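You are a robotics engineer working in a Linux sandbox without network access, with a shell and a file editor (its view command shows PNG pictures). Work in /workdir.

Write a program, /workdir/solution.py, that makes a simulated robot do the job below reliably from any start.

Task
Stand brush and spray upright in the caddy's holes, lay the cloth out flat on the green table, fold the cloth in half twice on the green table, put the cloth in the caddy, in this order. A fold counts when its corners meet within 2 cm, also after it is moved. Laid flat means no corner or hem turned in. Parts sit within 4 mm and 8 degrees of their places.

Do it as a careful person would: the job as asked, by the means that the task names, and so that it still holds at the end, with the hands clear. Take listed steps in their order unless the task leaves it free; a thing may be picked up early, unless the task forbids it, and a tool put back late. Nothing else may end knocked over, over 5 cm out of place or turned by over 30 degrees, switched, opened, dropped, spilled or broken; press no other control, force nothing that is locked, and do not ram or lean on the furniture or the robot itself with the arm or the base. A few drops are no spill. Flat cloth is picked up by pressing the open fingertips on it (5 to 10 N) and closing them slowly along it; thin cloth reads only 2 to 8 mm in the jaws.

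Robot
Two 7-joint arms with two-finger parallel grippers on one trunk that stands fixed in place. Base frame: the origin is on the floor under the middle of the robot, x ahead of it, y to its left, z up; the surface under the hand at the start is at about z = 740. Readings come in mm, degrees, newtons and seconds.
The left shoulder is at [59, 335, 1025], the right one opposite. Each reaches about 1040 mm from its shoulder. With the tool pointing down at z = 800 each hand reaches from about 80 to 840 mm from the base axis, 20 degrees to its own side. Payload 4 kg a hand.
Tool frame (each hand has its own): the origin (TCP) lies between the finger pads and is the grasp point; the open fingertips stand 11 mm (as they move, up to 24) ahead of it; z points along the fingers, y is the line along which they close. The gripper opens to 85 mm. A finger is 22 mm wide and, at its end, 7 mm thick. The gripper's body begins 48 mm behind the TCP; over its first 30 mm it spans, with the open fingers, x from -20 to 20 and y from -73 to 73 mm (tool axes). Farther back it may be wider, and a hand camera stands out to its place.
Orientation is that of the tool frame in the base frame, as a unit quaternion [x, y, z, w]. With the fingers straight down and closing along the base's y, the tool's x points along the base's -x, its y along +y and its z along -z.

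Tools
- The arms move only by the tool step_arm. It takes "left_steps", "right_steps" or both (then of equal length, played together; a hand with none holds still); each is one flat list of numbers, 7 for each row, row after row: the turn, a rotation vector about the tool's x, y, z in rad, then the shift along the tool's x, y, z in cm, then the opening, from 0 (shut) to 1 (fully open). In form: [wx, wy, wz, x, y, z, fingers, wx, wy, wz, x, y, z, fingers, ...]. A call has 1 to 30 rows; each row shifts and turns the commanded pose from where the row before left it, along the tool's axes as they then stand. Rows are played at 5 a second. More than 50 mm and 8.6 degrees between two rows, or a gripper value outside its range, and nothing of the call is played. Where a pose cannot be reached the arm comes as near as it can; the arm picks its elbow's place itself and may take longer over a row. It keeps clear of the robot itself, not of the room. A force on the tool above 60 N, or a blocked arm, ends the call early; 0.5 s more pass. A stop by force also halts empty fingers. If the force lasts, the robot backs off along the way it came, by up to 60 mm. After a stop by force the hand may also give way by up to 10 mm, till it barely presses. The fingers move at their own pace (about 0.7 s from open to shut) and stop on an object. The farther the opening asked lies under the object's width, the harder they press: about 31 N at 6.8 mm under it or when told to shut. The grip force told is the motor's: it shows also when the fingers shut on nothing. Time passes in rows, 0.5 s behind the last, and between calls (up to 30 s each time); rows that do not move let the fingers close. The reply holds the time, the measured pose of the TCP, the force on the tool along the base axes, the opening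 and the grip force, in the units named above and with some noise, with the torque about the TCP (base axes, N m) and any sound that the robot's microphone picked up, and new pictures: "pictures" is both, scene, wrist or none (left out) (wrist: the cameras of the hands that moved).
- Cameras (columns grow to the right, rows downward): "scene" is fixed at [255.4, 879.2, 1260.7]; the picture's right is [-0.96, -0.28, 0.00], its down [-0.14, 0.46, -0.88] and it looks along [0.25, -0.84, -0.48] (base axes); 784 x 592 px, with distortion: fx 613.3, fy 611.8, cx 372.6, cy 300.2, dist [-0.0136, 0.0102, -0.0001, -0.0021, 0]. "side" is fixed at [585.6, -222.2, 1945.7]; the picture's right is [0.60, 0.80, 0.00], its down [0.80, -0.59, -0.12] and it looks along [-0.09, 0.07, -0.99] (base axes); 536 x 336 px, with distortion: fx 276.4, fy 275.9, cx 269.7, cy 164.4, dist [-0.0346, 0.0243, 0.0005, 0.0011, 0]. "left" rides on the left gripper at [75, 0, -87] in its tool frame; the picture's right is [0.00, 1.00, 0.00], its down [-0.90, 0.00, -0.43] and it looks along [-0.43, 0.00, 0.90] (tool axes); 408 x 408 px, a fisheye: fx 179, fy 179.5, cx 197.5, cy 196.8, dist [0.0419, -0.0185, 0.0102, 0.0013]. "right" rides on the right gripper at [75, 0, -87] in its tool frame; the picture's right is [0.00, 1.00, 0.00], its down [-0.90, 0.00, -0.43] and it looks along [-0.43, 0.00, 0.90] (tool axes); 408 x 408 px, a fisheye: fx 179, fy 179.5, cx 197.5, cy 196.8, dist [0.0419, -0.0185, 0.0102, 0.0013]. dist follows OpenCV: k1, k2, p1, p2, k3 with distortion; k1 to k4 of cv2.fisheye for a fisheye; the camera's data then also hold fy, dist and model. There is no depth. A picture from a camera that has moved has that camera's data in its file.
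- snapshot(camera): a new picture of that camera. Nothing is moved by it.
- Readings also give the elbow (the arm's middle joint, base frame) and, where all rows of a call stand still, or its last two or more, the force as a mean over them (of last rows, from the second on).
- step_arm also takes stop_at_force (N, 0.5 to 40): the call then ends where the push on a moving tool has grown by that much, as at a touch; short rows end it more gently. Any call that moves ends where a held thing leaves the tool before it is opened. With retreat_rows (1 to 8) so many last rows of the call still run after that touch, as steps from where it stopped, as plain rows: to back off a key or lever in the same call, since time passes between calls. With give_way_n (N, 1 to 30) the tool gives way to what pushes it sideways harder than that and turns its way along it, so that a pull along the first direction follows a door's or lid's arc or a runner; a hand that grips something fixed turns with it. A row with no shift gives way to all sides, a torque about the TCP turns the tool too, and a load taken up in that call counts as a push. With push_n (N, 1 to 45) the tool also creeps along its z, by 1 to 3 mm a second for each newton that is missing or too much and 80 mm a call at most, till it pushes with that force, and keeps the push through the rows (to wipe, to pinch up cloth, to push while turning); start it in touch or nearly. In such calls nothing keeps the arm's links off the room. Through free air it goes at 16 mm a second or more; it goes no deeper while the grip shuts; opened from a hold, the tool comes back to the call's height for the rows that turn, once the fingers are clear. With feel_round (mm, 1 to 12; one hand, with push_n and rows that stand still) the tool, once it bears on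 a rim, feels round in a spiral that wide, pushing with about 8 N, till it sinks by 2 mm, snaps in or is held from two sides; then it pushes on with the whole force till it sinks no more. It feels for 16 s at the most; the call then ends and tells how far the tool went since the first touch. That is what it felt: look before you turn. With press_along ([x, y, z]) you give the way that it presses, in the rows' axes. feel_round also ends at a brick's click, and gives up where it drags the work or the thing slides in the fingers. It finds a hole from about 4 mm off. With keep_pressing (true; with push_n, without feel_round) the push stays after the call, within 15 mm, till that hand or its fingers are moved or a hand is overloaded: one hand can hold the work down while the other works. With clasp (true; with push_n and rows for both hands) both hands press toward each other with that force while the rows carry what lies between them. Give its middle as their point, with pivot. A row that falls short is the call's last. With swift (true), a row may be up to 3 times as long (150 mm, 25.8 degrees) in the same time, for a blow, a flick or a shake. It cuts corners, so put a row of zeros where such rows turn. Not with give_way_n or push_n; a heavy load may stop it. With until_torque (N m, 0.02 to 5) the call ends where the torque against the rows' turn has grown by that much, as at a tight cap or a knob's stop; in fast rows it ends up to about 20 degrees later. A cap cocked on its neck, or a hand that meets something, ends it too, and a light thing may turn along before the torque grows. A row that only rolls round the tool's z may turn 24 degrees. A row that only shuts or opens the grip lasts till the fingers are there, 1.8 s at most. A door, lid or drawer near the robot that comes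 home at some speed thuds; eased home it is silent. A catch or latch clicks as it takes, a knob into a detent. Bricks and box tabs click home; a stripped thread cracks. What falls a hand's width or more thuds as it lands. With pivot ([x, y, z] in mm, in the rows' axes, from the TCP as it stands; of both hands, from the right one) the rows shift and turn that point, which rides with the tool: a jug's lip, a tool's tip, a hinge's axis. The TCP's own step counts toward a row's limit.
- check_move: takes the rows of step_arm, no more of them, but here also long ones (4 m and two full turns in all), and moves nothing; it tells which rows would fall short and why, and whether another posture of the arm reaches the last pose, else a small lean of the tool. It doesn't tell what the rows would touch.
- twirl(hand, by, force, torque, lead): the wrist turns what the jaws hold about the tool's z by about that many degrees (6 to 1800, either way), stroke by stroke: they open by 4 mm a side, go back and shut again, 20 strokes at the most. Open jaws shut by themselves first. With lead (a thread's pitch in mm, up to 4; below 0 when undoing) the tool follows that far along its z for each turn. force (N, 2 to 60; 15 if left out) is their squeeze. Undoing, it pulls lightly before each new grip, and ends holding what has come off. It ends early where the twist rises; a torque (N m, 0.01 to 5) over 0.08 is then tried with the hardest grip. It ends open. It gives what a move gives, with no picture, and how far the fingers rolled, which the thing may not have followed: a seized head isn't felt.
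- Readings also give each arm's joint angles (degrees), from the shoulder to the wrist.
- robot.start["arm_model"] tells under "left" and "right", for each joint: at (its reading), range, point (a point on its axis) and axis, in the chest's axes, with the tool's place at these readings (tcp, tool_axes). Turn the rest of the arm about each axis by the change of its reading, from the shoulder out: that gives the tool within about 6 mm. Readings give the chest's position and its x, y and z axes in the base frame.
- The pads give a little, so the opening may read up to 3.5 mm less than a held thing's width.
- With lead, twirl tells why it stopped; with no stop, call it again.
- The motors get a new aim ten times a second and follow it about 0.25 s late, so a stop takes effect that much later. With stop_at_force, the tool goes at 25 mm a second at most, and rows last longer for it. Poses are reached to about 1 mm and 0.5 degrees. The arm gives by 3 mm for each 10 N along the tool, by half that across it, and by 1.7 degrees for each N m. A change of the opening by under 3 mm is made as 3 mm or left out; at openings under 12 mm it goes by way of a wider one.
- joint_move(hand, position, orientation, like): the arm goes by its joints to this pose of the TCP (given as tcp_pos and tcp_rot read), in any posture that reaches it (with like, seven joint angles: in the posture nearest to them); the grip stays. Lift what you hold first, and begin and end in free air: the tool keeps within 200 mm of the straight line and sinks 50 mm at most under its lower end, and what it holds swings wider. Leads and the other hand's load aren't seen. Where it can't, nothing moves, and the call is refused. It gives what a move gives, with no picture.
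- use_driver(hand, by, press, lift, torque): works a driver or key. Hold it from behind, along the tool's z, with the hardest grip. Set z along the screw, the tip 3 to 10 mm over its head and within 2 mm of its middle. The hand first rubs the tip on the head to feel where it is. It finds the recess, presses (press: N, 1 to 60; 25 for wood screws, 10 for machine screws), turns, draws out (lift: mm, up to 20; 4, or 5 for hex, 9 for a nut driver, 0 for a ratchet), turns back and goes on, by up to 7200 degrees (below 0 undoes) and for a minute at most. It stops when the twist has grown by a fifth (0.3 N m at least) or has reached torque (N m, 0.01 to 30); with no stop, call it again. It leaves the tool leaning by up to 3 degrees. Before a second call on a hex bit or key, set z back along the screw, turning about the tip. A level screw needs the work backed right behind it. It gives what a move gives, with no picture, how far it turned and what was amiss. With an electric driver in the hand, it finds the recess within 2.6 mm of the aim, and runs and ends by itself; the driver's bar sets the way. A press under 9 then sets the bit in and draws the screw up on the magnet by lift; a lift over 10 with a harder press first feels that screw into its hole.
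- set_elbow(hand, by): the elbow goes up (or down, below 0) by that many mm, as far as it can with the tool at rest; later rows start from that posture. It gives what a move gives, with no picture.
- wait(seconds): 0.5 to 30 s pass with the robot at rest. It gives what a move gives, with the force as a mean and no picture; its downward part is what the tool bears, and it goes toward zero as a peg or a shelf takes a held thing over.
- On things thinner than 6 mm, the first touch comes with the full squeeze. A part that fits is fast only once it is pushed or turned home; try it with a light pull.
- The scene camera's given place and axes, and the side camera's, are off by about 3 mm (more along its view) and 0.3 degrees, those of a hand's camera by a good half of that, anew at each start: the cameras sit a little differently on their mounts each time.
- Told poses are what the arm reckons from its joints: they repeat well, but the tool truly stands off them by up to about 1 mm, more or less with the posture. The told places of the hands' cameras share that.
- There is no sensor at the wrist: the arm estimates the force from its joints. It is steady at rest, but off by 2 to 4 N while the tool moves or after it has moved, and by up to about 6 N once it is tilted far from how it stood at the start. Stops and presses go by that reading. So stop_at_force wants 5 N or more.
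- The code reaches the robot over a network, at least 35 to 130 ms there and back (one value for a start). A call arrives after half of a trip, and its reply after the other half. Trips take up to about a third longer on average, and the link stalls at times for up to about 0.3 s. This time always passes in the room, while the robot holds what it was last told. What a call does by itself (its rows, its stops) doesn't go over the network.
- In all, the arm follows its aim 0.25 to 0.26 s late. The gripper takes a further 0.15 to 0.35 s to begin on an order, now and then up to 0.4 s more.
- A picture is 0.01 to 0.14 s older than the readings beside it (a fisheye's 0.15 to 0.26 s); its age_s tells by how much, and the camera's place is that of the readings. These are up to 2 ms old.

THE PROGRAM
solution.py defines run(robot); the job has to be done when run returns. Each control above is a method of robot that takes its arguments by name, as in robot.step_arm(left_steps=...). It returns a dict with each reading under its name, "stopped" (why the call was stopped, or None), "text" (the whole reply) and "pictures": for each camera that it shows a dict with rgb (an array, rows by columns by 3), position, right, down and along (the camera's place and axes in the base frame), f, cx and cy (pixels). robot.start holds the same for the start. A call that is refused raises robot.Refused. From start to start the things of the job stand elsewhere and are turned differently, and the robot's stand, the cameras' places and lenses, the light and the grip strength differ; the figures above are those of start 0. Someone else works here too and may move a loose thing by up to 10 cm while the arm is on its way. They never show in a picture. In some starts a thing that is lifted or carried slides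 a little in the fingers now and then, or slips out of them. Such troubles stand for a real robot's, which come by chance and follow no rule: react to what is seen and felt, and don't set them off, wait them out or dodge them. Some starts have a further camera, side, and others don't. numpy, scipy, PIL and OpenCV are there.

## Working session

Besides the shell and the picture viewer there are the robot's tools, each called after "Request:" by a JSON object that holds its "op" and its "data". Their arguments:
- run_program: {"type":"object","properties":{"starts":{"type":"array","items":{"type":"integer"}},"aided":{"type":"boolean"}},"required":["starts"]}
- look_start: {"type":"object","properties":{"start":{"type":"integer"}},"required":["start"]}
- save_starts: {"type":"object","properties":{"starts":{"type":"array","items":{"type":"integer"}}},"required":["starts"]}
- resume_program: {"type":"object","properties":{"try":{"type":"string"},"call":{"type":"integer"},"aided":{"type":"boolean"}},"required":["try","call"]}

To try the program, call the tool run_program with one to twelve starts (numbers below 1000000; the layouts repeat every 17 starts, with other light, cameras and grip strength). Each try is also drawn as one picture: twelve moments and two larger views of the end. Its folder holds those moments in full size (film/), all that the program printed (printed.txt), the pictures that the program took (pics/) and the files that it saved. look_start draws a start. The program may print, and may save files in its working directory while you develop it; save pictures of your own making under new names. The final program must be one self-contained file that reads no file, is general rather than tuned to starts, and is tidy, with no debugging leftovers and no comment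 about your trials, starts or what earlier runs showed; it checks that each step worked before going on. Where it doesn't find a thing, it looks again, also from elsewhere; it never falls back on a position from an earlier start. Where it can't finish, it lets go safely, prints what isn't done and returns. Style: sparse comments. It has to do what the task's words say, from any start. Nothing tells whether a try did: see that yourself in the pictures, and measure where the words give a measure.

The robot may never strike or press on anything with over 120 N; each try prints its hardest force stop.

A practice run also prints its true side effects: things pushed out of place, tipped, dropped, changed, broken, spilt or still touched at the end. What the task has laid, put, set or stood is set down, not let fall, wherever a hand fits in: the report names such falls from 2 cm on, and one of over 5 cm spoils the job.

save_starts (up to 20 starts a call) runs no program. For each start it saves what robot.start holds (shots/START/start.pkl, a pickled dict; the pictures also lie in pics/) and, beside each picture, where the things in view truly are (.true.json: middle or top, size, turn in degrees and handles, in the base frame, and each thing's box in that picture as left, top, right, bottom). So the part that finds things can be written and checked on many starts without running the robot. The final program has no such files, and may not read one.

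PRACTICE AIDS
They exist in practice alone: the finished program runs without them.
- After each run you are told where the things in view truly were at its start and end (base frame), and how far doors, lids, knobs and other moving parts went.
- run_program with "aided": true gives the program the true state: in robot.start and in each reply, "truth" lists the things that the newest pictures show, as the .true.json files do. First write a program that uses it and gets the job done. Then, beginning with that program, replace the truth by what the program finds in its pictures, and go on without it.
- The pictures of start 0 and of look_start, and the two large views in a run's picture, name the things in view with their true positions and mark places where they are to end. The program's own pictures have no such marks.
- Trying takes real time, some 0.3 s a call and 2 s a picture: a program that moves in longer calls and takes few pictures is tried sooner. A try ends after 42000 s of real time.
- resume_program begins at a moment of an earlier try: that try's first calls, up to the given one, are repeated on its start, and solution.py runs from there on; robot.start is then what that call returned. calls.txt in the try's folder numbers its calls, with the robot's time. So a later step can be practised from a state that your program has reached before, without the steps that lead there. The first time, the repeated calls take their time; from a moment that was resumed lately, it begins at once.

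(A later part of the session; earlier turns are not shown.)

Request:
{"op": "run_program", "data": {"starts": [0,1,2,3,4,5,6,7,8,9,10,11], "aided": true}}

```text
start 0: the program ran to its end; ended at 106 s after 80 calls; force stops 0; side effects: none; picture: runs/013_start0/film.png
truly, at the start (base frame, mm): dusting brush middle [624.0, -362.0, 797.0], turned -32.0 degrees; screen spray middle [603.0, -174.0, 796.0], turned -44.0 degrees; cloth middle [433.0, 192.0, 757.0], its own corners [[493.0, 80.0, 741.0], [447.0, 157.0, 741.0], [358.0, 249.0, 741.0], [337.0, 211.0, 741.0]], 23% lying open; green table top [535.0, -40.0, 740.0], turned -90.0 degrees; caddy top [345.0, -330.0, 744.0], turned -90.0 degrees; spam tile middle [500.0, -798.0, 811.0], turned -90.0 degrees; fake review tile middle [425.0, -829.0, 789.0], turned -90.0 degrees; caddy middle [370.0, -330.0, 757.0], turned -90.0 degrees; complaint tile middle [500.0, -860.0, 811.0], turned -90.0 degrees; spam tile middle [425.0, -891.0, 789.0], turned -90.0 degrees
truly, at the end (base frame, mm): dusting brush middle [626.0, -363.0, 797.0], turned -32.0 degrees; screen spray middle [603.0, -174.0, 796.0], turned -44.0 degrees; cloth middle [433.0, 192.0, 757.0], its own corners [[493.0, 80.0, 741.0], [447.0, 157.0, 741.0], [358.0, 249.0, 741.0], [337.0, 211.0, 741.0]], 23% lying open; green table top [535.0, -40.0, 740.0], turned -90.0 degrees; caddy top [345.0, -330.0, 744.0], turned -90.0 degrees; caddy middle [370.0, -330.0, 757.0], turned -90.0 degrees

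start 1: the program ran to its end; ended at 125 s after 82 calls; force stops 0; side effects: none; picture: runs/013_start1/film.png
truly, at the start (base frame, mm): dusting brush middle [650.0, -321.0, 797.0], turned 13.0 degrees; screen spray middle [537.0, -112.0, 796.0], turned 64.0 degrees; cloth middle [494.0, 245.0, 760.0], its own corners [[580.0, 186.0, 743.0], [504.0, 200.0, 741.0], [405.0, 323.0, 741.0], [544.0, 232.0, 783.0]], 16% lying open; green table top [585.0, 10.0, 740.0], turned -90.0 degrees; caddy top [395.0, -280.0, 744.0], turned -90.0 degrees; fake review tile middle [475.0, -779.0, 789.0], turned -90.0 degrees; spam tile middle [550.0, -748.0, 811.0], turned -90.0 degrees; complaint tile middle [550.0, -810.0, 811.0], turned -90.0 degrees; spam tile middle [475.0, -841.0, 789.0], turned -90.0 degrees; caddy middle [420.0, -280.0, 757.0], turned -90.0 degrees
truly, at the end (base frame, mm): dusting brush middle [527.0, -239.0, 801.0], turned 10.0 degrees; screen spray middle [527.0, -320.0, 800.0], turned 64.0 degrees; cloth middle [494.0, 245.0, 760.0], its own corners [[580.0, 186.0, 743.0], [504.0, 200.0, 741.0], [405.0, 323.0, 741.0], [544.0, 232.0, 783.0]], 16% lying open; green table top [585.0, 10.0, 740.0], turned -90.0 degrees; caddy top [395.0, -280.0, 744.0], turned -90.0 degrees; caddy middle [420.0, -280.0, 757.0], turned -90.0 degrees

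start 2: the program ran to its end; ended at 103 s after 72 calls; force stops 0; side effects: none; picture: runs/013_start2/film.png
truly, at the start (base frame, mm): dusting brush middle [691.0, -322.0, 797.0], turned 106.0 degrees; screen spray middle [584.0, -273.0, 796.0], turned -128.0 degrees; cloth middle [497.0, 200.0, 756.0], its own corners [[593.0, 173.0, 742.0], [503.0, 159.0, 741.0], [396.0, 245.0, 741.0], [568.0, 209.0, 741.0]], 18% lying open; green table top [535.0, -40.0, 740.0], turned -90.0 degrees; caddy top [345.0, -330.0, 744.0], turned -90.0 degrees; spam tile middle [500.0, -798.0, 811.0], turned -90.0 degrees; fake review tile middle [425.0, -829.0, 789.0], turned -90.0 degrees; caddy middle [370.0, -330.0, 757.0], turned -90.0 degrees; complaint tile middle [500.0, -860.0, 811.0], turned -90.0 degrees; spam tile middle [425.0, -891.0, 789.0], turned -90.0 degrees
truly, at the end (base frame, mm): dusting brush middle [697.0, -321.0, 797.0], turned 106.0 degrees; screen spray middle [584.0, -273.0, 796.0], turned -128.0 degrees; cloth middle [497.0, 200.0, 756.0], its own corners [[593.0, 173.0, 742.0], [503.0, 159.0, 741.0], [396.0, 245.0, 741.0], [568.0, 209.0, 741.0]], 18% lying open; green table top [535.0, -40.0, 740.0], turned -90.0 degrees; caddy top [345.0, -330.0, 744.0], turned -90.0 degrees; caddy middle [370.0, -330.0, 757.0], turned -90.0 degrees

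start 3: the program ran to its end; ended at 101 s after 68 calls; force stops 0; side effects: none; picture: runs/013_start3/film.png
truly, at the start (base frame, mm): dusting brush middle [554.0, -159.0, 797.0], turned 125.0 degrees; screen spray middle [685.0, -392.0, 796.0], turned 85.0 degrees; cloth middle [442.0, 191.0, 757.0], its own corners [[510.0, 79.0, 742.0], [457.0, 149.0, 741.0], [359.0, 208.0, 741.0], [352.0, 239.0, 741.0]], 23% lying open; green table top [585.0, -40.0, 740.0], turned -90.0 degrees; caddy top [395.0, -330.0, 744.0], turned -90.0 degrees; fake review tile middle [475.0, -829.0, 789.0], turned -90.0 degrees; spam tile middle [550.0, -798.0, 811.0], turned -90.0 degrees; caddy middle [420.0, -330.0, 757.0], turned -90.0 degrees
truly, at the end (base frame, mm): dusting brush middle [557.0, -159.0, 797.0], turned 125.0 degrees; screen spray middle [685.0, -392.0, 796.0], turned 85.0 degrees; cloth middle [442.0, 191.0, 757.0], its own corners [[510.0, 79.0, 742.0], [457.0, 149.0, 741.0], [359.0, 208.0, 741.0], [352.0, 239.0, 741.0]], 23% lying open; green table top [585.0, -40.0, 740.0], turned -90.0 degrees; caddy top [395.0, -330.0, 744.0], turned -90.0 degrees; caddy middle [420.0, -330.0, 757.0], turned -90.0 degrees

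start 4: the program ran to its end; ended at 117 s after 69 calls; force stops 0; side effects: none; picture: runs/013_start4/film.png
truly, at the start (base frame, mm): dusting brush middle [684.0, -301.0, 797.0], turned -130.0 degrees; screen spray middle [658.0, -238.0, 796.0], turned 8.0 degrees; cloth middle [482.0, 248.0, 760.0], its own corners [[551.0, 153.0, 741.0], [495.0, 221.0, 741.0], [380.0, 277.0, 741.0], [525.0, 204.0, 772.0]], 19% lying open; green table top [585.0, -40.0, 740.0], turned -90.0 degrees; caddy top [395.0, -330.0, 744.0], turned -90.0 degrees; caddy middle [420.0, -330.0, 757.0], turned -90.0 degrees
truly, at the end (base frame, mm): dusting brush middle [696.0, -298.0, 797.0], turned -133.0 degrees; screen spray middle [658.0, -238.0, 796.0], turned 8.0 degrees; cloth middle [482.0, 248.0, 760.0], its own corners [[551.0, 153.0, 741.0], [495.0, 221.0, 741.0], [380.0, 277.0, 741.0], [525.0, 204.0, 772.0]], 19% lying open; green table top [585.0, -40.0, 740.0], turned -90.0 degrees; caddy top [395.0, -330.0, 744.0], turned -90.0 degrees; caddy middle [420.0, -330.0, 757.0], turned -90.0 degrees

start 5: the program ran to its end; ended at 108 s after 77 calls; force stops 0; side effects: none; picture: runs/013_start5/film.png
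truly, at the start (base frame, mm): dusting brush middle [592.0, -371.0, 797.0], turned -52.0 degrees; screen spray middle [670.0, -396.0, 796.0], turned -154.0 degrees; cloth middle [345.0, 129.0, 759.0], its own corners [[454.0, 98.0, 741.0], [362.0, 95.0, 741.0], [263.0, 104.0, 741.0], [406.0, 128.0, 770.0]], 21% lying open; green table top [535.0, -140.0, 740.0], turned -90.0 degrees; caddy top [345.0, -430.0, 744.0], turned -90.0 degrees; caddy middle [370.0, -430.0, 757.0], turned -90.0 degrees
truly, at the end (base frame, mm): dusting brush middle [593.0, -370.0, 797.0], turned -52.0 degrees; screen spray middle [670.0, -396.0, 796.0], turned -154.0 degrees; cloth middle [345.0, 129.0, 759.0], its own corners [[454.0, 98.0, 741.0], [362.0, 95.0, 741.0], [263.0, 104.0, 741.0], [406.0, 128.0, 770.0]], 21% lying open; green table top [535.0, -140.0, 740.0], turned -90.0 degrees; caddy top [345.0, -430.0, 744.0], turned -90.0 degrees; caddy middle [370.0, -430.0, 757.0], turned -90.0 degrees

start 6: the program did not end by itself; ended at 53 s after 33 calls; force stops 0; side effects: none; picture: runs/013_start6/film.png
truly, at the start (base frame, mm): dusting brush middle [609.0, -377.0, 797.0], turned 64.0 degrees; screen spray middle [476.0, -473.0, 796.0], turned -97.0 degrees; cloth middle [410.0, 244.0, 764.0], its own corners [[509.0, 207.0, 741.0], [426.0, 222.0, 741.0], [315.0, 273.0, 744.0], [485.0, 215.0, 763.0]], 16% lying open; green table top [535.0, -40.0, 740.0], turned -90.0 degrees; caddy top [345.0, -330.0, 744.0], turned -90.0 degrees; caddy middle [370.0, -330.0, 757.0], turned -90.0 degrees
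truly, at the end (base frame, mm): dusting brush middle [617.0, -377.0, 797.0], turned 63.0 degrees; screen spray middle [476.0, -473.0, 796.0], turned -97.0 degrees; cloth middle [410.0, 244.0, 764.0], its own corners [[509.0, 207.0, 741.0], [426.0, 222.0, 741.0], [315.0, 273.0, 744.0], [485.0, 215.0, 763.0]], 16% lying open; green table top [535.0, -40.0, 740.0], turned -90.0 degrees; caddy top [345.0, -330.0, 744.0], turned -90.0 degrees; caddy middle [370.0, -330.0, 757.0], turned -90.0 degrees; spam tile middle [500.0, -798.0, 811.0], turned -90.0 degrees

start 7: the program ran to its end; ended at 106 s after 68 calls; force stops 0; side effects: none; picture: runs/013_start7/film.png
truly, at the start (base frame, mm): dusting brush middle [721.0, -318.0, 797.0], turned 94.0 degrees; screen spray middle [683.0, -422.0, 796.0], turned 70.0 degrees; cloth middle [488.0, 274.0, 758.0], its own corners [[577.0, 211.0, 741.0], [493.0, 225.0, 741.0], [390.0, 319.0, 741.0], [562.0, 260.0, 741.0]], 18% lying open; green table top [585.0, -40.0, 740.0], turned -90.0 degrees; caddy top [395.0, -330.0, 744.0], turned -90.0 degrees; fake review tile middle [475.0, -829.0, 789.0], turned -90.0 degrees; spam tile middle [550.0, -798.0, 811.0], turned -90.0 degrees; caddy middle [420.0, -330.0, 757.0], turned -90.0 degrees
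truly, at the end (base frame, mm): dusting brush middle [728.0, -317.0, 797.0], turned 92.0 degrees; screen spray middle [683.0, -422.0, 796.0], turned 70.0 degrees; cloth middle [488.0, 274.0, 758.0], its own corners [[577.0, 211.0, 741.0], [493.0, 225.0, 741.0], [390.0, 319.0, 741.0], [562.0, 260.0, 741.0]], 18% lying open; green table top [585.0, -40.0, 740.0], turned -90.0 degrees; caddy top [395.0, -330.0, 744.0], turned -90.0 degrees; caddy middle [420.0, -330.0, 757.0], turned -90.0 degrees

start 8: the program ran to its end; ended at 138 s after 97 calls; force stops 0; side effects: none; picture: runs/013_start8/film.png
truly, at the start (base frame, mm): dusting brush middle [641.0, -310.0, 797.0], turned 104.0 degrees; screen spray middle [573.0, -242.0, 796.0], turned 64.0 degrees; cloth middle [437.0, 295.0, 757.0], its own corners [[518.0, 209.0, 742.0], [454.0, 243.0, 741.0], [328.0, 385.0, 741.0], [485.0, 253.0, 759.0]], 22% lying open; green table top [535.0, -40.0, 740.0], turned -90.0 degrees; caddy top [345.0, -330.0, 744.0], turned -90.0 degrees; spam tile middle [500.0, -798.0, 811.0], turned -90.0 degrees; fake review tile middle [425.0, -829.0, 789.0], turned -90.0 degrees; caddy middle [370.0, -330.0, 757.0], turned -90.0 degrees; complaint tile middle [500.0, -860.0, 811.0], turned -90.0 degrees; spam tile middle [425.0, -891.0, 789.0], turned -90.0 degrees
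truly, at the end (base frame, mm): dusting brush middle [478.0, -289.0, 801.0], turned 104.0 degrees; screen spray middle [478.0, -370.0, 800.0], turned 84.0 degrees; cloth middle [437.0, 295.0, 757.0], its own corners [[518.0, 209.0, 742.0], [454.0, 243.0, 741.0], [328.0, 385.0, 741.0], [485.0, 253.0, 759.0]], 22% lying open; green table top [535.0, -40.0, 740.0], turned -90.0 degrees; caddy top [345.0, -330.0, 744.0], turned -90.0 degrees; caddy middle [370.0, -330.0, 757.0], turned -90.0 degrees

start 9: the program ran to its end; ended at 124 s after 69 calls; force stops 0; side effects: none; picture: runs/013_start9/film.png
truly, at the start (base frame, mm): dusting brush middle [641.0, -180.0, 797.0], turned 11.0 degrees; screen spray middle [553.0, -385.0, 796.0], turned 91.0 degrees; cloth middle [441.0, 186.0, 758.0], its own corners [[492.0, 69.0, 743.0], [455.0, 155.0, 741.0], [356.0, 226.0, 745.0], [345.0, 202.0, 741.0]], 22% lying open; green table top [535.0, -40.0, 740.0], turned -90.0 degrees; caddy top [345.0, -330.0, 744.0], turned -90.0 degrees; caddy middle [370.0, -330.0, 757.0], turned -90.0 degrees
truly, at the end (base frame, mm): dusting brush middle [650.0, -180.0, 797.0], turned 10.0 degrees; screen spray middle [553.0, -385.0, 796.0], turned 91.0 degrees; cloth middle [441.0, 186.0, 758.0], its own corners [[492.0, 69.0, 743.0], [455.0, 155.0, 741.0], [356.0, 226.0, 745.0], [345.0, 202.0, 741.0]], 22% lying open; green table top [535.0, -40.0, 740.0], turned -90.0 degrees; caddy top [345.0, -330.0, 744.0], turned -90.0 degrees; caddy middle [370.0, -330.0, 757.0], turned -90.0 degrees

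start 10: the program ran to its end; ended at 165 s after 76 calls; force stops 0; side effects: none; picture: runs/013_start10/film.png
truly, at the start (base frame, mm): dusting brush middle [632.0, -329.0, 797.0], turned -90.0 degrees; screen spray middle [585.0, -255.0, 796.0], turned 87.0 degrees; cloth middle [387.0, 200.0, 759.0], its own corners [[480.0, 145.0, 742.0], [399.0, 171.0, 741.0], [281.0, 215.0, 741.0], [454.0, 185.0, 768.0]], 19% lying open; green table top [535.0, -40.0, 740.0], turned -90.0 degrees; caddy top [345.0, -330.0, 744.0], turned -90.0 degrees; spam tile middle [500.0, -798.0, 811.0], turned -90.0 degrees; fake review tile middle [425.0, -829.0, 789.0], turned -90.0 degrees; complaint tile middle [500.0, -860.0, 811.0], turned -90.0 degrees; spam tile middle [425.0, -891.0, 789.0], turned -90.0 degrees; fake review tile middle [500.0, -922.0, 811.0], turned -90.0 degrees; complaint tile middle [425.0, -953.0, 789.0], turned -90.0 degrees; spam tile middle [500.0, -984.0, 811.0], turned -90.0 degrees; caddy middle [370.0, -330.0, 757.0], turned -90.0 degrees; leaflet middle [714.0, -885.0, 873.0], turned -90.0 degrees
truly, at the end (base frame, mm): dusting brush middle [480.0, -319.0, 802.0], turned -87.0 degrees; screen spray middle [474.0, -375.0, 809.0], turned 57.0 degrees; cloth middle [387.0, 200.0, 759.0], its own corners [[480.0, 145.0, 742.0], [399.0, 171.0, 741.0], [281.0, 215.0, 741.0], [454.0, 185.0, 768.0]], 19% lying open; green table top [535.0, -40.0, 740.0], turned -90.0 degrees; caddy top [344.0, -357.0, 744.0], turned -92.0 degrees; caddy middle [369.0, -358.0, 757.0], turned -92.0 degrees; spam tile middle [500.0, -798.0, 811.0], turned -90.0 degrees

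start 11: the program ran to its end; ended at 82 s after 50 calls; force stops 0; side effects: none; picture: runs/013_start11/film.png
truly, at the start (base frame, mm): dusting brush middle [722.0, -474.0, 797.0], turned -79.0 degrees; screen spray middle [576.0, -160.0, 796.0], turned 149.0 degrees; cloth middle [518.0, 238.0, 762.0], its own corners [[616.0, 194.0, 743.0], [528.0, 211.0, 741.0], [440.0, 223.0, 745.0], [588.0, 197.0, 758.0]], 19% lying open; green table top [635.0, -90.0, 740.0], turned -90.0 degrees; caddy top [445.0, -380.0, 744.0], turned -90.0 degrees; caddy middle [470.0, -380.0, 757.0], turned -90.0 degrees
truly, at the end (base frame, mm): dusting brush middle [577.0, -341.0, 801.0], turned -79.0 degrees; screen spray middle [577.0, -421.0, 800.0], turned 148.0 degrees; cloth middle [518.0, 238.0, 762.0], its own corners [[616.0, 194.0, 743.0], [528.0, 211.0, 741.0], [440.0, 223.0, 745.0], [588.0, 197.0, 758.0]], 19% lying open; green table top [635.0, -90.0, 740.0], turned -90.0 degrees; caddy top [445.0, -380.0, 744.0], turned -90.0 degrees; caddy middle [470.0, -380.0, 757.0], turned -90.0 degrees
```

```bash
cd /workdir; cut -c1-260 runs/013_start11/log.txt; tail -5 runs/013_start6/printed.txt; for k in 0 2 3 4 9; do echo "## $k"; grep -v "^  #" runs/013_start$k/log.txt | head -5 | cut -c1-200; done
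```

```text
  #1 t=1.1 {'hand': 'left', 'by': 200} | l [531.1, 113.6, 1023.0] F[-1.9, -1.1, 0.1] w85.3 g0.1 j[10, 32, -26, 70, 14, 81, 145] left hand out of reach, approached as far as the arm can: row 1
  #2 t=3.2 {'hand': 'right', 'by': 200} | r [502.2, -207.5, 1050.7] F[0.9, 0.1, 0.6] w85.3 g0.1 j[3, 22, -18, 79, 7, 80, 159] right hand out of reach, approached as far as the arm can: row 1
  #3 t=7.4  | l [515.4, 118.8, 1073.7] F[1.3, 1.5, -1.1] w85.3 g0.1 j[25, 26, 1, 67, -1, 86, 21] | r [515.7, -226.2, 1085.9] F[1.0, 1.4, 1.6] w85.3 g0.0 j[18, 21, 9, 72, -4, 86, 35]
  #4 t=11.6  | l [499.5, 124.9, 1124.6] F[0.5, 1.8, -0.5] w85.3 g0.1 j[42, 25, 30, 62, -12, 96, -106] | r [530.2, -244.8, 1122.8] F[1.5, 0.5, 0.3] w85.3 g0.1 j[32, 24, 37, 65, -15, 95, -88]
table (np.int64(288), np.int64(988), np.int64(-538), np.int64(350)) caddy [ 449.7 -384.2] 0.38 {1: np.float64(12.0), -1: np.float64(16.5)} true [635.0, -90.0, 740.0] [470.0, -380.0, 757.0]
== 01 brush call=7 t=11.6 real=41 true [[616, 194, 743], [528, 211, 741], [440, 223, 745], [588, 197, 758]] top 811.0 open 0.19
  #8 t=16.1  | r [725.1, -476.1, 910.1] F[1.1, -0.2, 1.2] w85.3 g0.0 j[-5, 62, 31, 31, -27, 91, -69]
   hover brush [ 725.9 -476. ] -> [ 729.  -473.4] true ([722.0, -474.0, 797.0], 0)
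  #10 t=17.8  | r [728.5, -473.1, 888.9] F[0.0, 0.6, 1.2] w52.4 g0.0 j[-4, 62, 31, 34, -27, 87, -69]
  #11 t=21.5 {'stop_at_force': 9} | r [729.4, -474.0, 812.5] F[0.8, 0.8, 3.7] w52.4 g0.0 j[-3, 66, 30, 41, -28, 77, -67]
   at grip [ 729.  -473.4] -> [ 726.8 -476.4] 0.83 true ([722.0, -474.0, 797.0], 0)
  #13 t=23.7  | r [729.3, -473.9, 813.2] F[0.6, 0.6, 3.5] w29.2 g33.3 j[-3, 66, 30, 41, -28, 78, -67]
  #14 t=25.9  | r [729.5, -474.4, 909.9] F[1.2, 0.3, 0.7] w52.9 g0.1 j[-5, 62, 30, 30, -26, 91, -70]
  #15 t=28.6  | l [499.8, 125.2, 1122.8] F[-0.2, 2.0, -1.2] w85.3 g0.0 j[42, 25, 30, 62, -12, 96, -105] | r [529.5, -245.1, 1123.7] F[1.4, -1.5, 0.3] w85.3 g0.1 j[31, 24, 36, 64, -14, 95, -89]
== 02 brush call=18 t=28.6 real=98 true [[616, 194, 743], [528, 211, 741], [440, 223, 745], [588, 197, 758]] top 811.0 open 0.19
  #19 t=31.9  | r [731.3, -476.3, 910.4] F[1.0, 0.8, 2.3] w85.3 g0.1 j[-6, 63, 30, 28, -27, 92, -70]
   hover brush [ 730.3 -477.4] -> [ 735.3 -474.4] true ([729.0, -474.0, 797.0], 0)
  #21 t=33.5  | r [734.5, -474.3, 889.4] F[1.5, 0.2, -0.6] w52.4 g0.0 j[-5, 64, 30, 30, -27, 89, -70]
  #22 t=37.1 {'stop_at_force': 9} | r [735.6, -474.5, 812.9] F[1.6, -1.0, 1.6] w52.4 g0.0 j[-4, 68, 31, 37, -29, 80, -68]
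   at grip [ 735.3 -474.4] -> [ 732.6 -476.9] 0.82 true ([729.0, -474.0, 797.0], 0)
  #24 t=39.8  | r [735.8, -475.0, 813.3] F[0.7, 0.1, 3.4] w28.4 g33.6 j[-4, 68, 31, 38, -29, 80, -67]
   gripped [ 735.8 -475.   813.3] -> [ 739.3 -477.5] true ([736.0, -475.0, 798.0], 1)
  #26 t=42.6  | r [582.1, -298.8, 861.6] F[2.2, 1.7, -0.6] w28.4 g33.7 j[23, 42, 34, 87, -26, 59, -72]
   hole [ 582.  -343.4] -> [ 581.2 -343.2] 13.00 0.54 true [ 577.5 -340. ] ([582.0, -298.0, 846.0], 1)
  #28 t=43.8  | r [577.9, -339.2, 860.2] F[1.6, 2.2, 0.8] w28.4 g32.9 j[19, 42, 34, 88, -26, 58, -68]
  #29 t=44.6  | r [578.2, -340.7, 860.2] F[0.8, 2.9, 0.4] w28.4 g33.3 j[18, 42, 34, 88, -26, 58, -68]
  #30 t=47.3 {'stop_at_force': 7} | r [577.6, -341.5, 817.5] F[1.8, 1.5, 1.8] w28.4 g33.7 j[17, 45, 32, 90, -28, 53, -66] stopped in row 1 (right hand): the force on the tool changed by as much as was asked; the commanded pose now lies on the row's line, as fa
   seat height 0.20
  #31 t=50.5  | r [577.1, -341.1, 919.5] F[1.4, -0.3, 2.1] w85.3 g0.0 j[19, 37, 35, 84, -22, 66, -71]
   in hole? brush 0.53 ([577.0, -341.0, 801.0], 0)
== 03 spray call=32 t=50.5 real=226 true [[616, 194, 743], [528, 211, 741], [440, 223, 745], [588, 197, 758]] top 811.0 open 0.19
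  #33 t=56.3  | r [576.3, -164.1, 910.4] F[0.6, -0.6, 2.7] w85.3 g0.2 j[12, 39, -11, 77, 8, 65, 66]
   hover spray [ 576.8 -164.1] -> [ 572.6 -157.8] true ([576.0, -160.0, 796.0], 0)
  #35 t=57.9  | r [573.2, -157.6, 890.1] F[1.5, 1.1, 2.1] w62.4 g0.0 j[12, 40, -11, 79, 8, 62, 66]
  #36 t=61.5 {'stop_at_force': 9} | r [572.0, -158.1, 813.2] F[0.2, -0.1, 1.5] w62.4 g0.0 j[12, 46, -10, 84, 9, 51, 64]
   at grip [ 572.6 -157.8] -> [ 573.4 -157.8] 0.73 true ([576.0, -160.0, 796.0], 0)
  #38 t=63.4  | r [572.1, -158.0, 813.6] F[0.2, -0.2, 1.6] w33.5 g32.3 j[12, 46, -10, 84, 9, 51, 64]
   gripped [ 572.1 -158.   813.6] -> [ 569.1 -157.5] true ([572.0, -160.0, 796.0], 0)
  #40 t=67.2  | r [582.1, -467.5, 860.4] F[0.0, -1.2, -0.8] w33.5 g32.6 j[-21, 42, -11, 82, 9, 57, 98]
   hole [ 581.7 -423.2] -> [ 574.9 -417.7] 17.25 0.43 true [ 577.5 -420. ] ([582.0, -470.0, 843.0], 0)
  #42 t=68.6  | r [577.4, -418.2, 862.2] F[0.4, 1.3, 0.9] w33.5 g32.3 j[-16, 40, -11, 85, 9, 56, 93]
  #43 t=69.4  | r [578.5, -416.8, 859.8] F[1.1, 0.9, 0.6] w33.5 g32.2 j[-16, 40, -11, 85, 9, 55, 93]
  #44 t=72.2 {'stop_at_force': 7} | r [577.1, -418.3, 817.5] F[-0.1, 0.8, 2.6] w33.5 g32.3 j[-16, 44, -10, 88, 10, 49, 92] stopped in row 1 (right hand): the force on the tool changed by as much as was asked; the commanded pose now lies on the row's line, as f
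   seat height -0.11
  #45 t=75.2  | r [577.4, -418.7, 919.6] F[1.3, 0.1, 1.1] w85.3 g0.0 j[-17, 36, -12, 80, 8, 64, 94]
   in hole? spray 0.83 ([577.0, -421.0, 800.0], 0)
  #47 t=81.0  | l [499.9, 124.9, 1123.1] F[-0.5, 0.5, -2.5] w85.3 g0.0 j[42, 25, 30, 62, -12, 96, -105] | r [528.9, -244.9, 1122.8] F[1.8, 2.0, 1.4] w85.3 g0.0 j[24, 23, 23, 64, -8, 94, -93]
   in hole? brush 0.64 ([577.0, -341.0, 801.0], 0)
   in hole? spray 0.33 ([577.0, -421.0, 800.0], 0)
final [True, False]
end real 347.85
## 0
table (np.int64(184), np.int64(876), np.int64(-490), np.int64(402)) caddy [ 344.2 -336.2] 0.38 {1: np.float64(11.0), -1: np.float64(16.0)} true [535.0, -40.0, 740.0] [370.0, -330.0, 757.0]
== 01 brush call=6 t=10.1 real=30 true [[493, 80, 741], [447, 157, 741], [358, 249, 741], [337, 211, 741]] top 796.0 open 0.23
   hover brush [ 622.5 -363.5] -> [ 625.  -365.3] true ([624.0, -362.0, 797.0], 0)
   at grip [ 625.  -365.3] -> [ 623.5 -366.8] 0.77 true ([624.0, -362.0, 797.0], 0)
== 02 brush call=21 t=27.1 real=97 true [[493, 80, 741], [447, 157, 741], [358, 249, 741], [337, 211, 741]] top 796.0 open 0.23
## 2
table (np.int64(184), np.int64(884), np.int64(-486), np.int64(402)) caddy [ 342.8 -332.2] 0.75 {1: np.float64(11.5), -1: np.float64(16.5)} true [535.0, -40.0, 740.0] [370.0, -330.0, 757.0]
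== 01 brush call=10 t=13.4 real=52 true [[593, 173, 742], [503, 159, 741], [396, 245, 741], [568, 209, 741]] top 789.0 open 0.18
   hover brush [ 691.9 -322.2] -> [ 693.3 -319.3] true ([691.0, -322.0, 797.0], 0)
   at grip [ 693.3 -319.3] -> [ 691.8 -322.1] 0.93 true ([691.0, -322.0, 797.0], 0)
== 02 brush call=21 t=28.6 real=114 true [[593, 173, 742], [503, 159, 741], [396, 245, 741], [568, 209, 741]] top 789.0 open 0.18
## 3
table (np.int64(236), np.int64(932), np.int64(-486), np.int64(402)) caddy [ 399.2 -332.2] 0.00 {1: np.float64(11.5), -1: np.float64(16.0)} true [585.0, -40.0, 740.0] [420.0, -330.0, 757.0]
== 01 brush call=6 t=9.5 real=41 true [[510, 79, 742], [457, 149, 741], [359, 208, 741], [352, 239, 741]] top 799.0 open 0.23
   hover brush [ 555.3 -160.8] -> [ 555.1 -161. ] true ([554.0, -159.0, 797.0], 0)
   at grip [ 555.1 -161. ] -> [ 554.4 -162.8] 0.80 true ([554.0, -159.0, 797.0], 0)
== 02 brush call=17 t=28.1 real=100 true [[510, 79, 742], [457, 149, 741], [359, 208, 741], [352, 239, 741]] top 799.0 open 0.23
## 4
table (np.int64(236), np.int64(932), np.int64(-482), np.int64(402)) caddy [ 394.  -331.2] 0.00 {1: np.float64(12.0), -1: np.float64(16.5)} true [585.0, -40.0, 740.0] [420.0, -330.0, 757.0]
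== 01 brush call=7 t=10.9 real=44 true [[551, 153, 741], [495, 221, 741], [380, 277, 741], [525, 204, 772]] top 815.0 open 0.19
   hover brush [ 683.8 -301.7] -> [ 685.7 -300.5] true ([684.0, -301.0, 797.0], 0)
   at grip [ 685.7 -300.5] -> [ 683.  -302.3] 0.91 true ([684.0, -301.0, 797.0], 0)
== 02 brush call=18 t=31.4 real=112 true [[551, 153, 741], [495, 221, 741], [380, 277, 741], [525, 204, 772]] top 815.0 open 0.19
## 9
table (np.int64(184), np.int64(880), np.int64(-486), np.int64(398)) caddy [ 345.7 -330. ] 0.00 {1: np.float64(11.0), -1: np.float64(15.5)} true [535.0, -40.0, 740.0] [370.0, -330.0, 757.0]
== 01 brush call=7 t=11.5 real=47 true [[492, 69, 743], [455, 155, 741], [356, 226, 745], [345, 202, 741]] top 802.0 open 0.22
   hover brush [ 640.2 -180.7] -> [ 642.  -179.8] true ([641.0, -180.0, 797.0], 0)
   at grip [ 642.  -179.8] -> [ 640.7 -181.3] 0.83 true ([641.0, -180.0, 797.0], 0)
== 02 brush call=18 t=32.3 real=118 true [[492, 69, 743], [455, 155, 741], [356, 226, 745], [345, 202, 741]] top 802.0 open 0.22
```

```bash
cd /workdir && tail -3 runs/013_start6/log.txt | cut -c1-200; cat runs/013_start6/printed.txt | tail -5; for k in 10 8; do echo "## $k"; sed -E 's/ j\[[^]]*\]//g; s/ true \[\[.*//' runs/013_start$k/log.txt | cut -c1-330 | awk '/gripped/{p=1} p' | grep -v "| l " | head -52; done; grep -h "g3[0-9]\|g2[0-9]" runs/013_start*/log.txt | grep -o " w[0-9.]*" | sort | uniq -c | sort -k2 | tr '\n' ' '
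```

```text
  #30 t=47.4  | r [618.0, -373.9, 910.4] F[-0.9, 2.5, 1.4] w85.1 g0.1 j[10, 42, 29, 74, -21, 69, -70]
   hover brush [ 618.2 -375.6] -> [ 619.7 -377. ] true ([617.0, -377.0, 797.0], 0)
  #32 t=49.7  | r [619.8, -378.4, 889.2] F[-1.8, 1.9, 2.2] w52.4 g0.1 j[10, 44, 28, 76, -21, 66, -70]
## 10
   gripped [ 633.1 -329.9  813.9] -> [ 633.4 -332.6] true ([633.0, -329.0, 798.0], 0)
  #18 t=26.4  | r [477.8, -243.2, 860.8] F[0.5, 0.0, -2.1] w28.8 g22.4
   hole [ 477.2 -289.1] -> [ 478.  -289.2] 12.50 0.67 true [ 477.5 -290. ] ([477.0, -243.0, 844.0], 1)
  #20 t=27.6  | r [477.9, -286.4, 861.9] F[1.0, -0.1, -0.7] w28.8 g22.1
  #21 t=28.3  | r [477.5, -286.4, 859.3] F[1.0, -0.6, -0.9] w28.8 g21.8
  #22 t=29.8 {'stop_at_force': 7} | r [478.1, -286.8, 847.8] F[0.6, -1.3, 0.1] w28.8 g22.6 stopped in row 1 (right hand): the force on the tool changed by as much as was asked; the commanded pose now lies on the row's line, as far along as the tool got
   seat height 29.91
  #23 t=35.3 {'push_n': 9, 'feel_round': 5, 'press_along': [-0.0028, -0.0057, 1.0]} | r [476.8, -288.8, 818.0] F[0.6, 0.8, 0.3] w28.8 g22.1 the right tool went since the first touch: [-1.4, -2.2, -29.9] stopped in row 2 (right hand): it sank and bears again, or is held from two sides; the commanded pose is now the measured one
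   felt height 0.13
  #24 t=38.5  | r [477.3, -288.9, 919.5] F[2.0, -0.6, 0.6] w85.2 g0.0
   in hole? brush 0.52 ([476.0, -289.0, 801.0], 0)
== 02 spray call=25 t=38.5 real=173
  #26 t=44.8  | r [582.2, -252.9, 908.4] F[0.7, -0.1, -1.6] w85.2 g0.0
   hover spray [ 581.6 -251.9] -> [ 584.2 -253.2] true ([585.0, -255.0, 796.0], 0)
  #28 t=46.3  | r [583.7, -252.8, 890.1] F[1.1, -0.3, -1.2] w62.4 g0.0
  #29 t=49.9 {'stop_at_force': 9} | r [584.3, -253.1, 813.7] F[1.2, -0.1, -0.9] w62.4 g0.0
   at grip [ 584.2 -253.2] -> [ 584.2 -252.2] 0.64 true ([585.0, -255.0, 796.0], 0)
  #31 t=52.0  | r [584.4, -252.9, 813.7] F[1.2, 0.0, -0.9] w33.9 g23.6
   gripped [ 584.4 -252.9  813.7] -> [ 583.4 -251.4] true ([585.0, -255.0, 796.0], 0)
  #33 t=54.5  | r [478.1, -413.8, 860.7] F[1.8, -0.4, -1.5] w33.9 g23.5
   hole [ 478.6 -369.2] -> [ 475.4 -369.8] 16.75 0.50 true [ 476.5 -370. ] ([478.0, -416.0, 843.0], 0)
  #35 t=55.7  | r [476.3, -372.1, 861.7] F[1.7, -1.3, -0.4] w33.9 g23.7
  #36 t=56.4  | r [477.3, -371.0, 859.4] F[1.1, -0.6, -0.9] w33.9 g23.2
  #37 t=57.9 {'stop_at_force': 7} | r [476.4, -370.7, 847.1] F[1.2, 0.0, -0.4] w33.9 g23.2 stopped in row 1 (right hand): the force on the tool changed by as much as was asked; the commanded pose now lies on the row's line, as far along as the tool got
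   seat height 29.40
  #38 t=68.3 {'push_n': 9, 'feel_round': 5, 'press_along': [0.0014, 0.0014, 1.0]} | r [478.5, -368.2, 834.3] F[0.4, -0.3, -0.6] w33.9 g23.2 the right tool went since the first touch: [1.4, 2.6, -12.8] stopped in row 2 (right hand): it sank and bears again, or is held from two sides; the commanded pose is now the measured one
   felt height 16.64
  #39 t=69.1  | r [476.5, -371.0, 859.6] F[0.3, 0.2, -1.6] w33.9 g22.9
  #40 t=70.7 {'stop_at_force': 7} | r [476.9, -370.6, 844.8] F[0.3, 0.5, -1.9] w33.9 g23.2 stopped in row 1 (right hand): the force on the tool changed by as much as was asked; the commanded pose now lies on the row's line, as far along as the tool got
   seat height 27.09
  #41 t=77.5 {'push_n': 9, 'feel_round': 5, 'press_along': [0.0056, 0.0029, 1.0]} | r [478.6, -367.7, 836.6] F[0.7, 0.2, 1.3] w33.9 g23.1 the right tool went since the first touch: [1.5, 2.6, -6.0] stopped in row 2 (right hand): it sank and bears again, or is held from two sides; the commanded pose is now the measured one
   felt height 18.90
  #42 t=78.4  | r [476.3, -371.8, 859.6] F[1.8, 0.9, 0.6] w33.9 g22.9
  #43 t=80.2 {'stop_at_force': 7} | r [476.4, -370.8, 838.1] F[1.6, -0.5, -1.5] w33.9 g22.8 stopped in row 1 (right hand): the force on the tool changed by as much as was asked; the commanded pose now lies on the row's line, as far along as the tool got
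   seat height 20.40
  #44 t=97.4 {'push_n': 9, 'feel_round': 5, 'press_along': [-0.0014, 0.0042, 1.0]} | r [474.1, -375.0, 826.3] F[3.4, 0.1, 6.2] w33.9 g23.1 the right tool went since the first touch: [-3.0, -4.9, -8.5]
   felt height 8.59
  #45 t=100.6  | r [473.4, -374.1, 916.4] F[1.2, 1.4, -0.2] w84.9 g0.0
   in hole? spray 0.07 ([474.0, -375.0, 809.0], 42)
== 03 spray call=50 t=106.3 real=504
  #51 t=113.0  | r [467.3, -381.6, 910.9] F[1.1, -0.2, -0.4] w84.9 g0.1
   hover spray [ 467.  -381.9  106.2] -> None true ([474.0, -375.0, 809.0], 42)
== 04 spray call=56 t=119.8 real=545
  #57 t=126.1  | r [466.5, -376.3, 909.7] F[1.4, -0.4, 0.5] w84.9 g0.0
   hover spray [ 466.2 -376.3  105. ] -> None true ([474.0, -375.0, 809.0], 42)
== 05 spray call=62 t=132.6 real=578
  #63 t=139.0  | r [467.4, -379.5, 909.5] F[0.3, 0.2, -0.6] w84.9 g0.0
   hover spray [ 467.7 -379.6  105. ] -> None true ([474.0, -375.0, 809.0], 42)
== 06 spray call=68 t=145.4 real=619
  #69 t=151.9  | r [467.2, -381.5, 910.0] F[2.0, -0.2, -0.9] w84.9 g0.0
   hover spray [ 468.1 -383.   105. ] -> None true ([474.0, -375.0, 809.0], 42)
== 07 spray call=74 t=158.3 real=663
## 8
   gripped [ 649.3 -312.3  813.3] -> [ 649.3 -313.8] true ([649.0, -311.0, 798.0], 0)
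  #73 t=100.7  | r [475.6, -247.6, 860.6] F[-0.5, -0.2, -0.9] w28.7 g33.9
   hole [ 476.  -292.1] -> [ 478.8 -291.5] 13.00 0.63 true [ 477.5 -290. ] ([475.0, -246.0, 845.0], 0)
  #75 t=101.8  | r [478.0, -290.2, 861.5] F[-1.2, 0.5, -1.0] w28.7 g33.8
  #76 t=102.5  | r [478.9, -290.8, 859.2] F[-1.8, 0.0, 0.0] w28.7 g33.9
  #77 t=105.2 {'stop_at_force': 7} | r [478.7, -290.5, 817.1] F[0.0, -0.4, 1.6] w28.7 g33.7 stopped in row 1 (right hand): the force on the tool changed by as much as was asked; the commanded pose now lies on the row's line, as far along as the tool got
   seat height -0.21
  #78 t=108.8  | r [477.7, -290.6, 920.1] F[-1.5, 0.2, 0.4] w85.3 g0.1
   in hole? brush 0.63 ([478.0, -289.0, 801.0], 0)
== 07 spray call=79 t=108.8 real=463
  #80 t=114.0  | r [573.0, -243.1, 909.4] F[-0.4, 0.0, 0.3] w85.3 g0.0
   hover spray [ 572.4 -243.6] -> [ 572.9 -241. ] true ([573.0, -242.0, 796.0], 0)
  #82 t=115.5  | r [572.7, -241.9, 889.5] F[-0.8, -0.3, 0.5] w62.3 g0.0
  #83 t=119.1 {'stop_at_force': 9} | r [572.7, -240.5, 813.0] F[-1.6, 1.2, 1.1] w62.3 g0.0
   at grip [ 572.9 -241. ] -> [ 572.9 -240. ] 0.74 true ([573.0, -242.0, 796.0], 0)
  #85 t=121.7  | r [572.9, -240.5, 813.5] F[-1.4, 1.1, 1.4] w33.6 g34.1
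   gripped [ 572.9 -240.5  813.5] -> [ 572.1 -240. ] true ([572.0, -242.0, 796.0], 0)
  #87 t=124.6  | r [479.2, -416.7, 861.1] F[-0.6, 0.6, 0.8] w33.6 g34.7
   hole [ 479.3 -371.5] -> [ 476.5 -368.2] 17.25 0.51 true [ 477.5 -370. ] ([479.0, -418.0, 844.0], 0)
  #89 t=125.9  | r [477.2, -369.3, 861.4] F[-0.9, 0.6, -0.7] w33.6 g34.0
  #90 t=126.6  | r [478.3, -368.0, 859.6] F[-0.9, 0.8, -0.9] w33.6 g34.3
  #91 t=129.2 {'stop_at_force': 7} | r [477.5, -367.7, 817.2] F[-1.8, 0.3, 0.9] w33.6 g34.0 stopped in row 1 (right hand): the force on the tool changed by as much as was asked; the commanded pose now lies on the row's line, as far along as the tool got
   seat height -0.30
  #92 t=132.3  | r [477.4, -368.1, 920.3] F[-1.1, 0.4, -0.1] w85.3 g0.1
   in hole? spray 0.88 ([478.0, -370.0, 800.0], 0)
   in hole? brush 0.64 ([478.0, -289.0, 801.0], 0)
   in hole? spray 0.52 ([478.0, -370.0, 800.0], 0)
final [True, True]
end real 559.90
     14  w       5  w28.4       5  w28.7      11  w28.8       2  w29.1       2  w29.2       3  w29.3       2  w29.4       4  w29.6       2  w29.7       3  w29.9       1  w30.0       6  w30.1       4  w30.4       4  w30.8       1  w31.2       1  w31.3       1  w32.0       5  w33.5       5  w33.6      12  w33.9       5  w34.0 
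```

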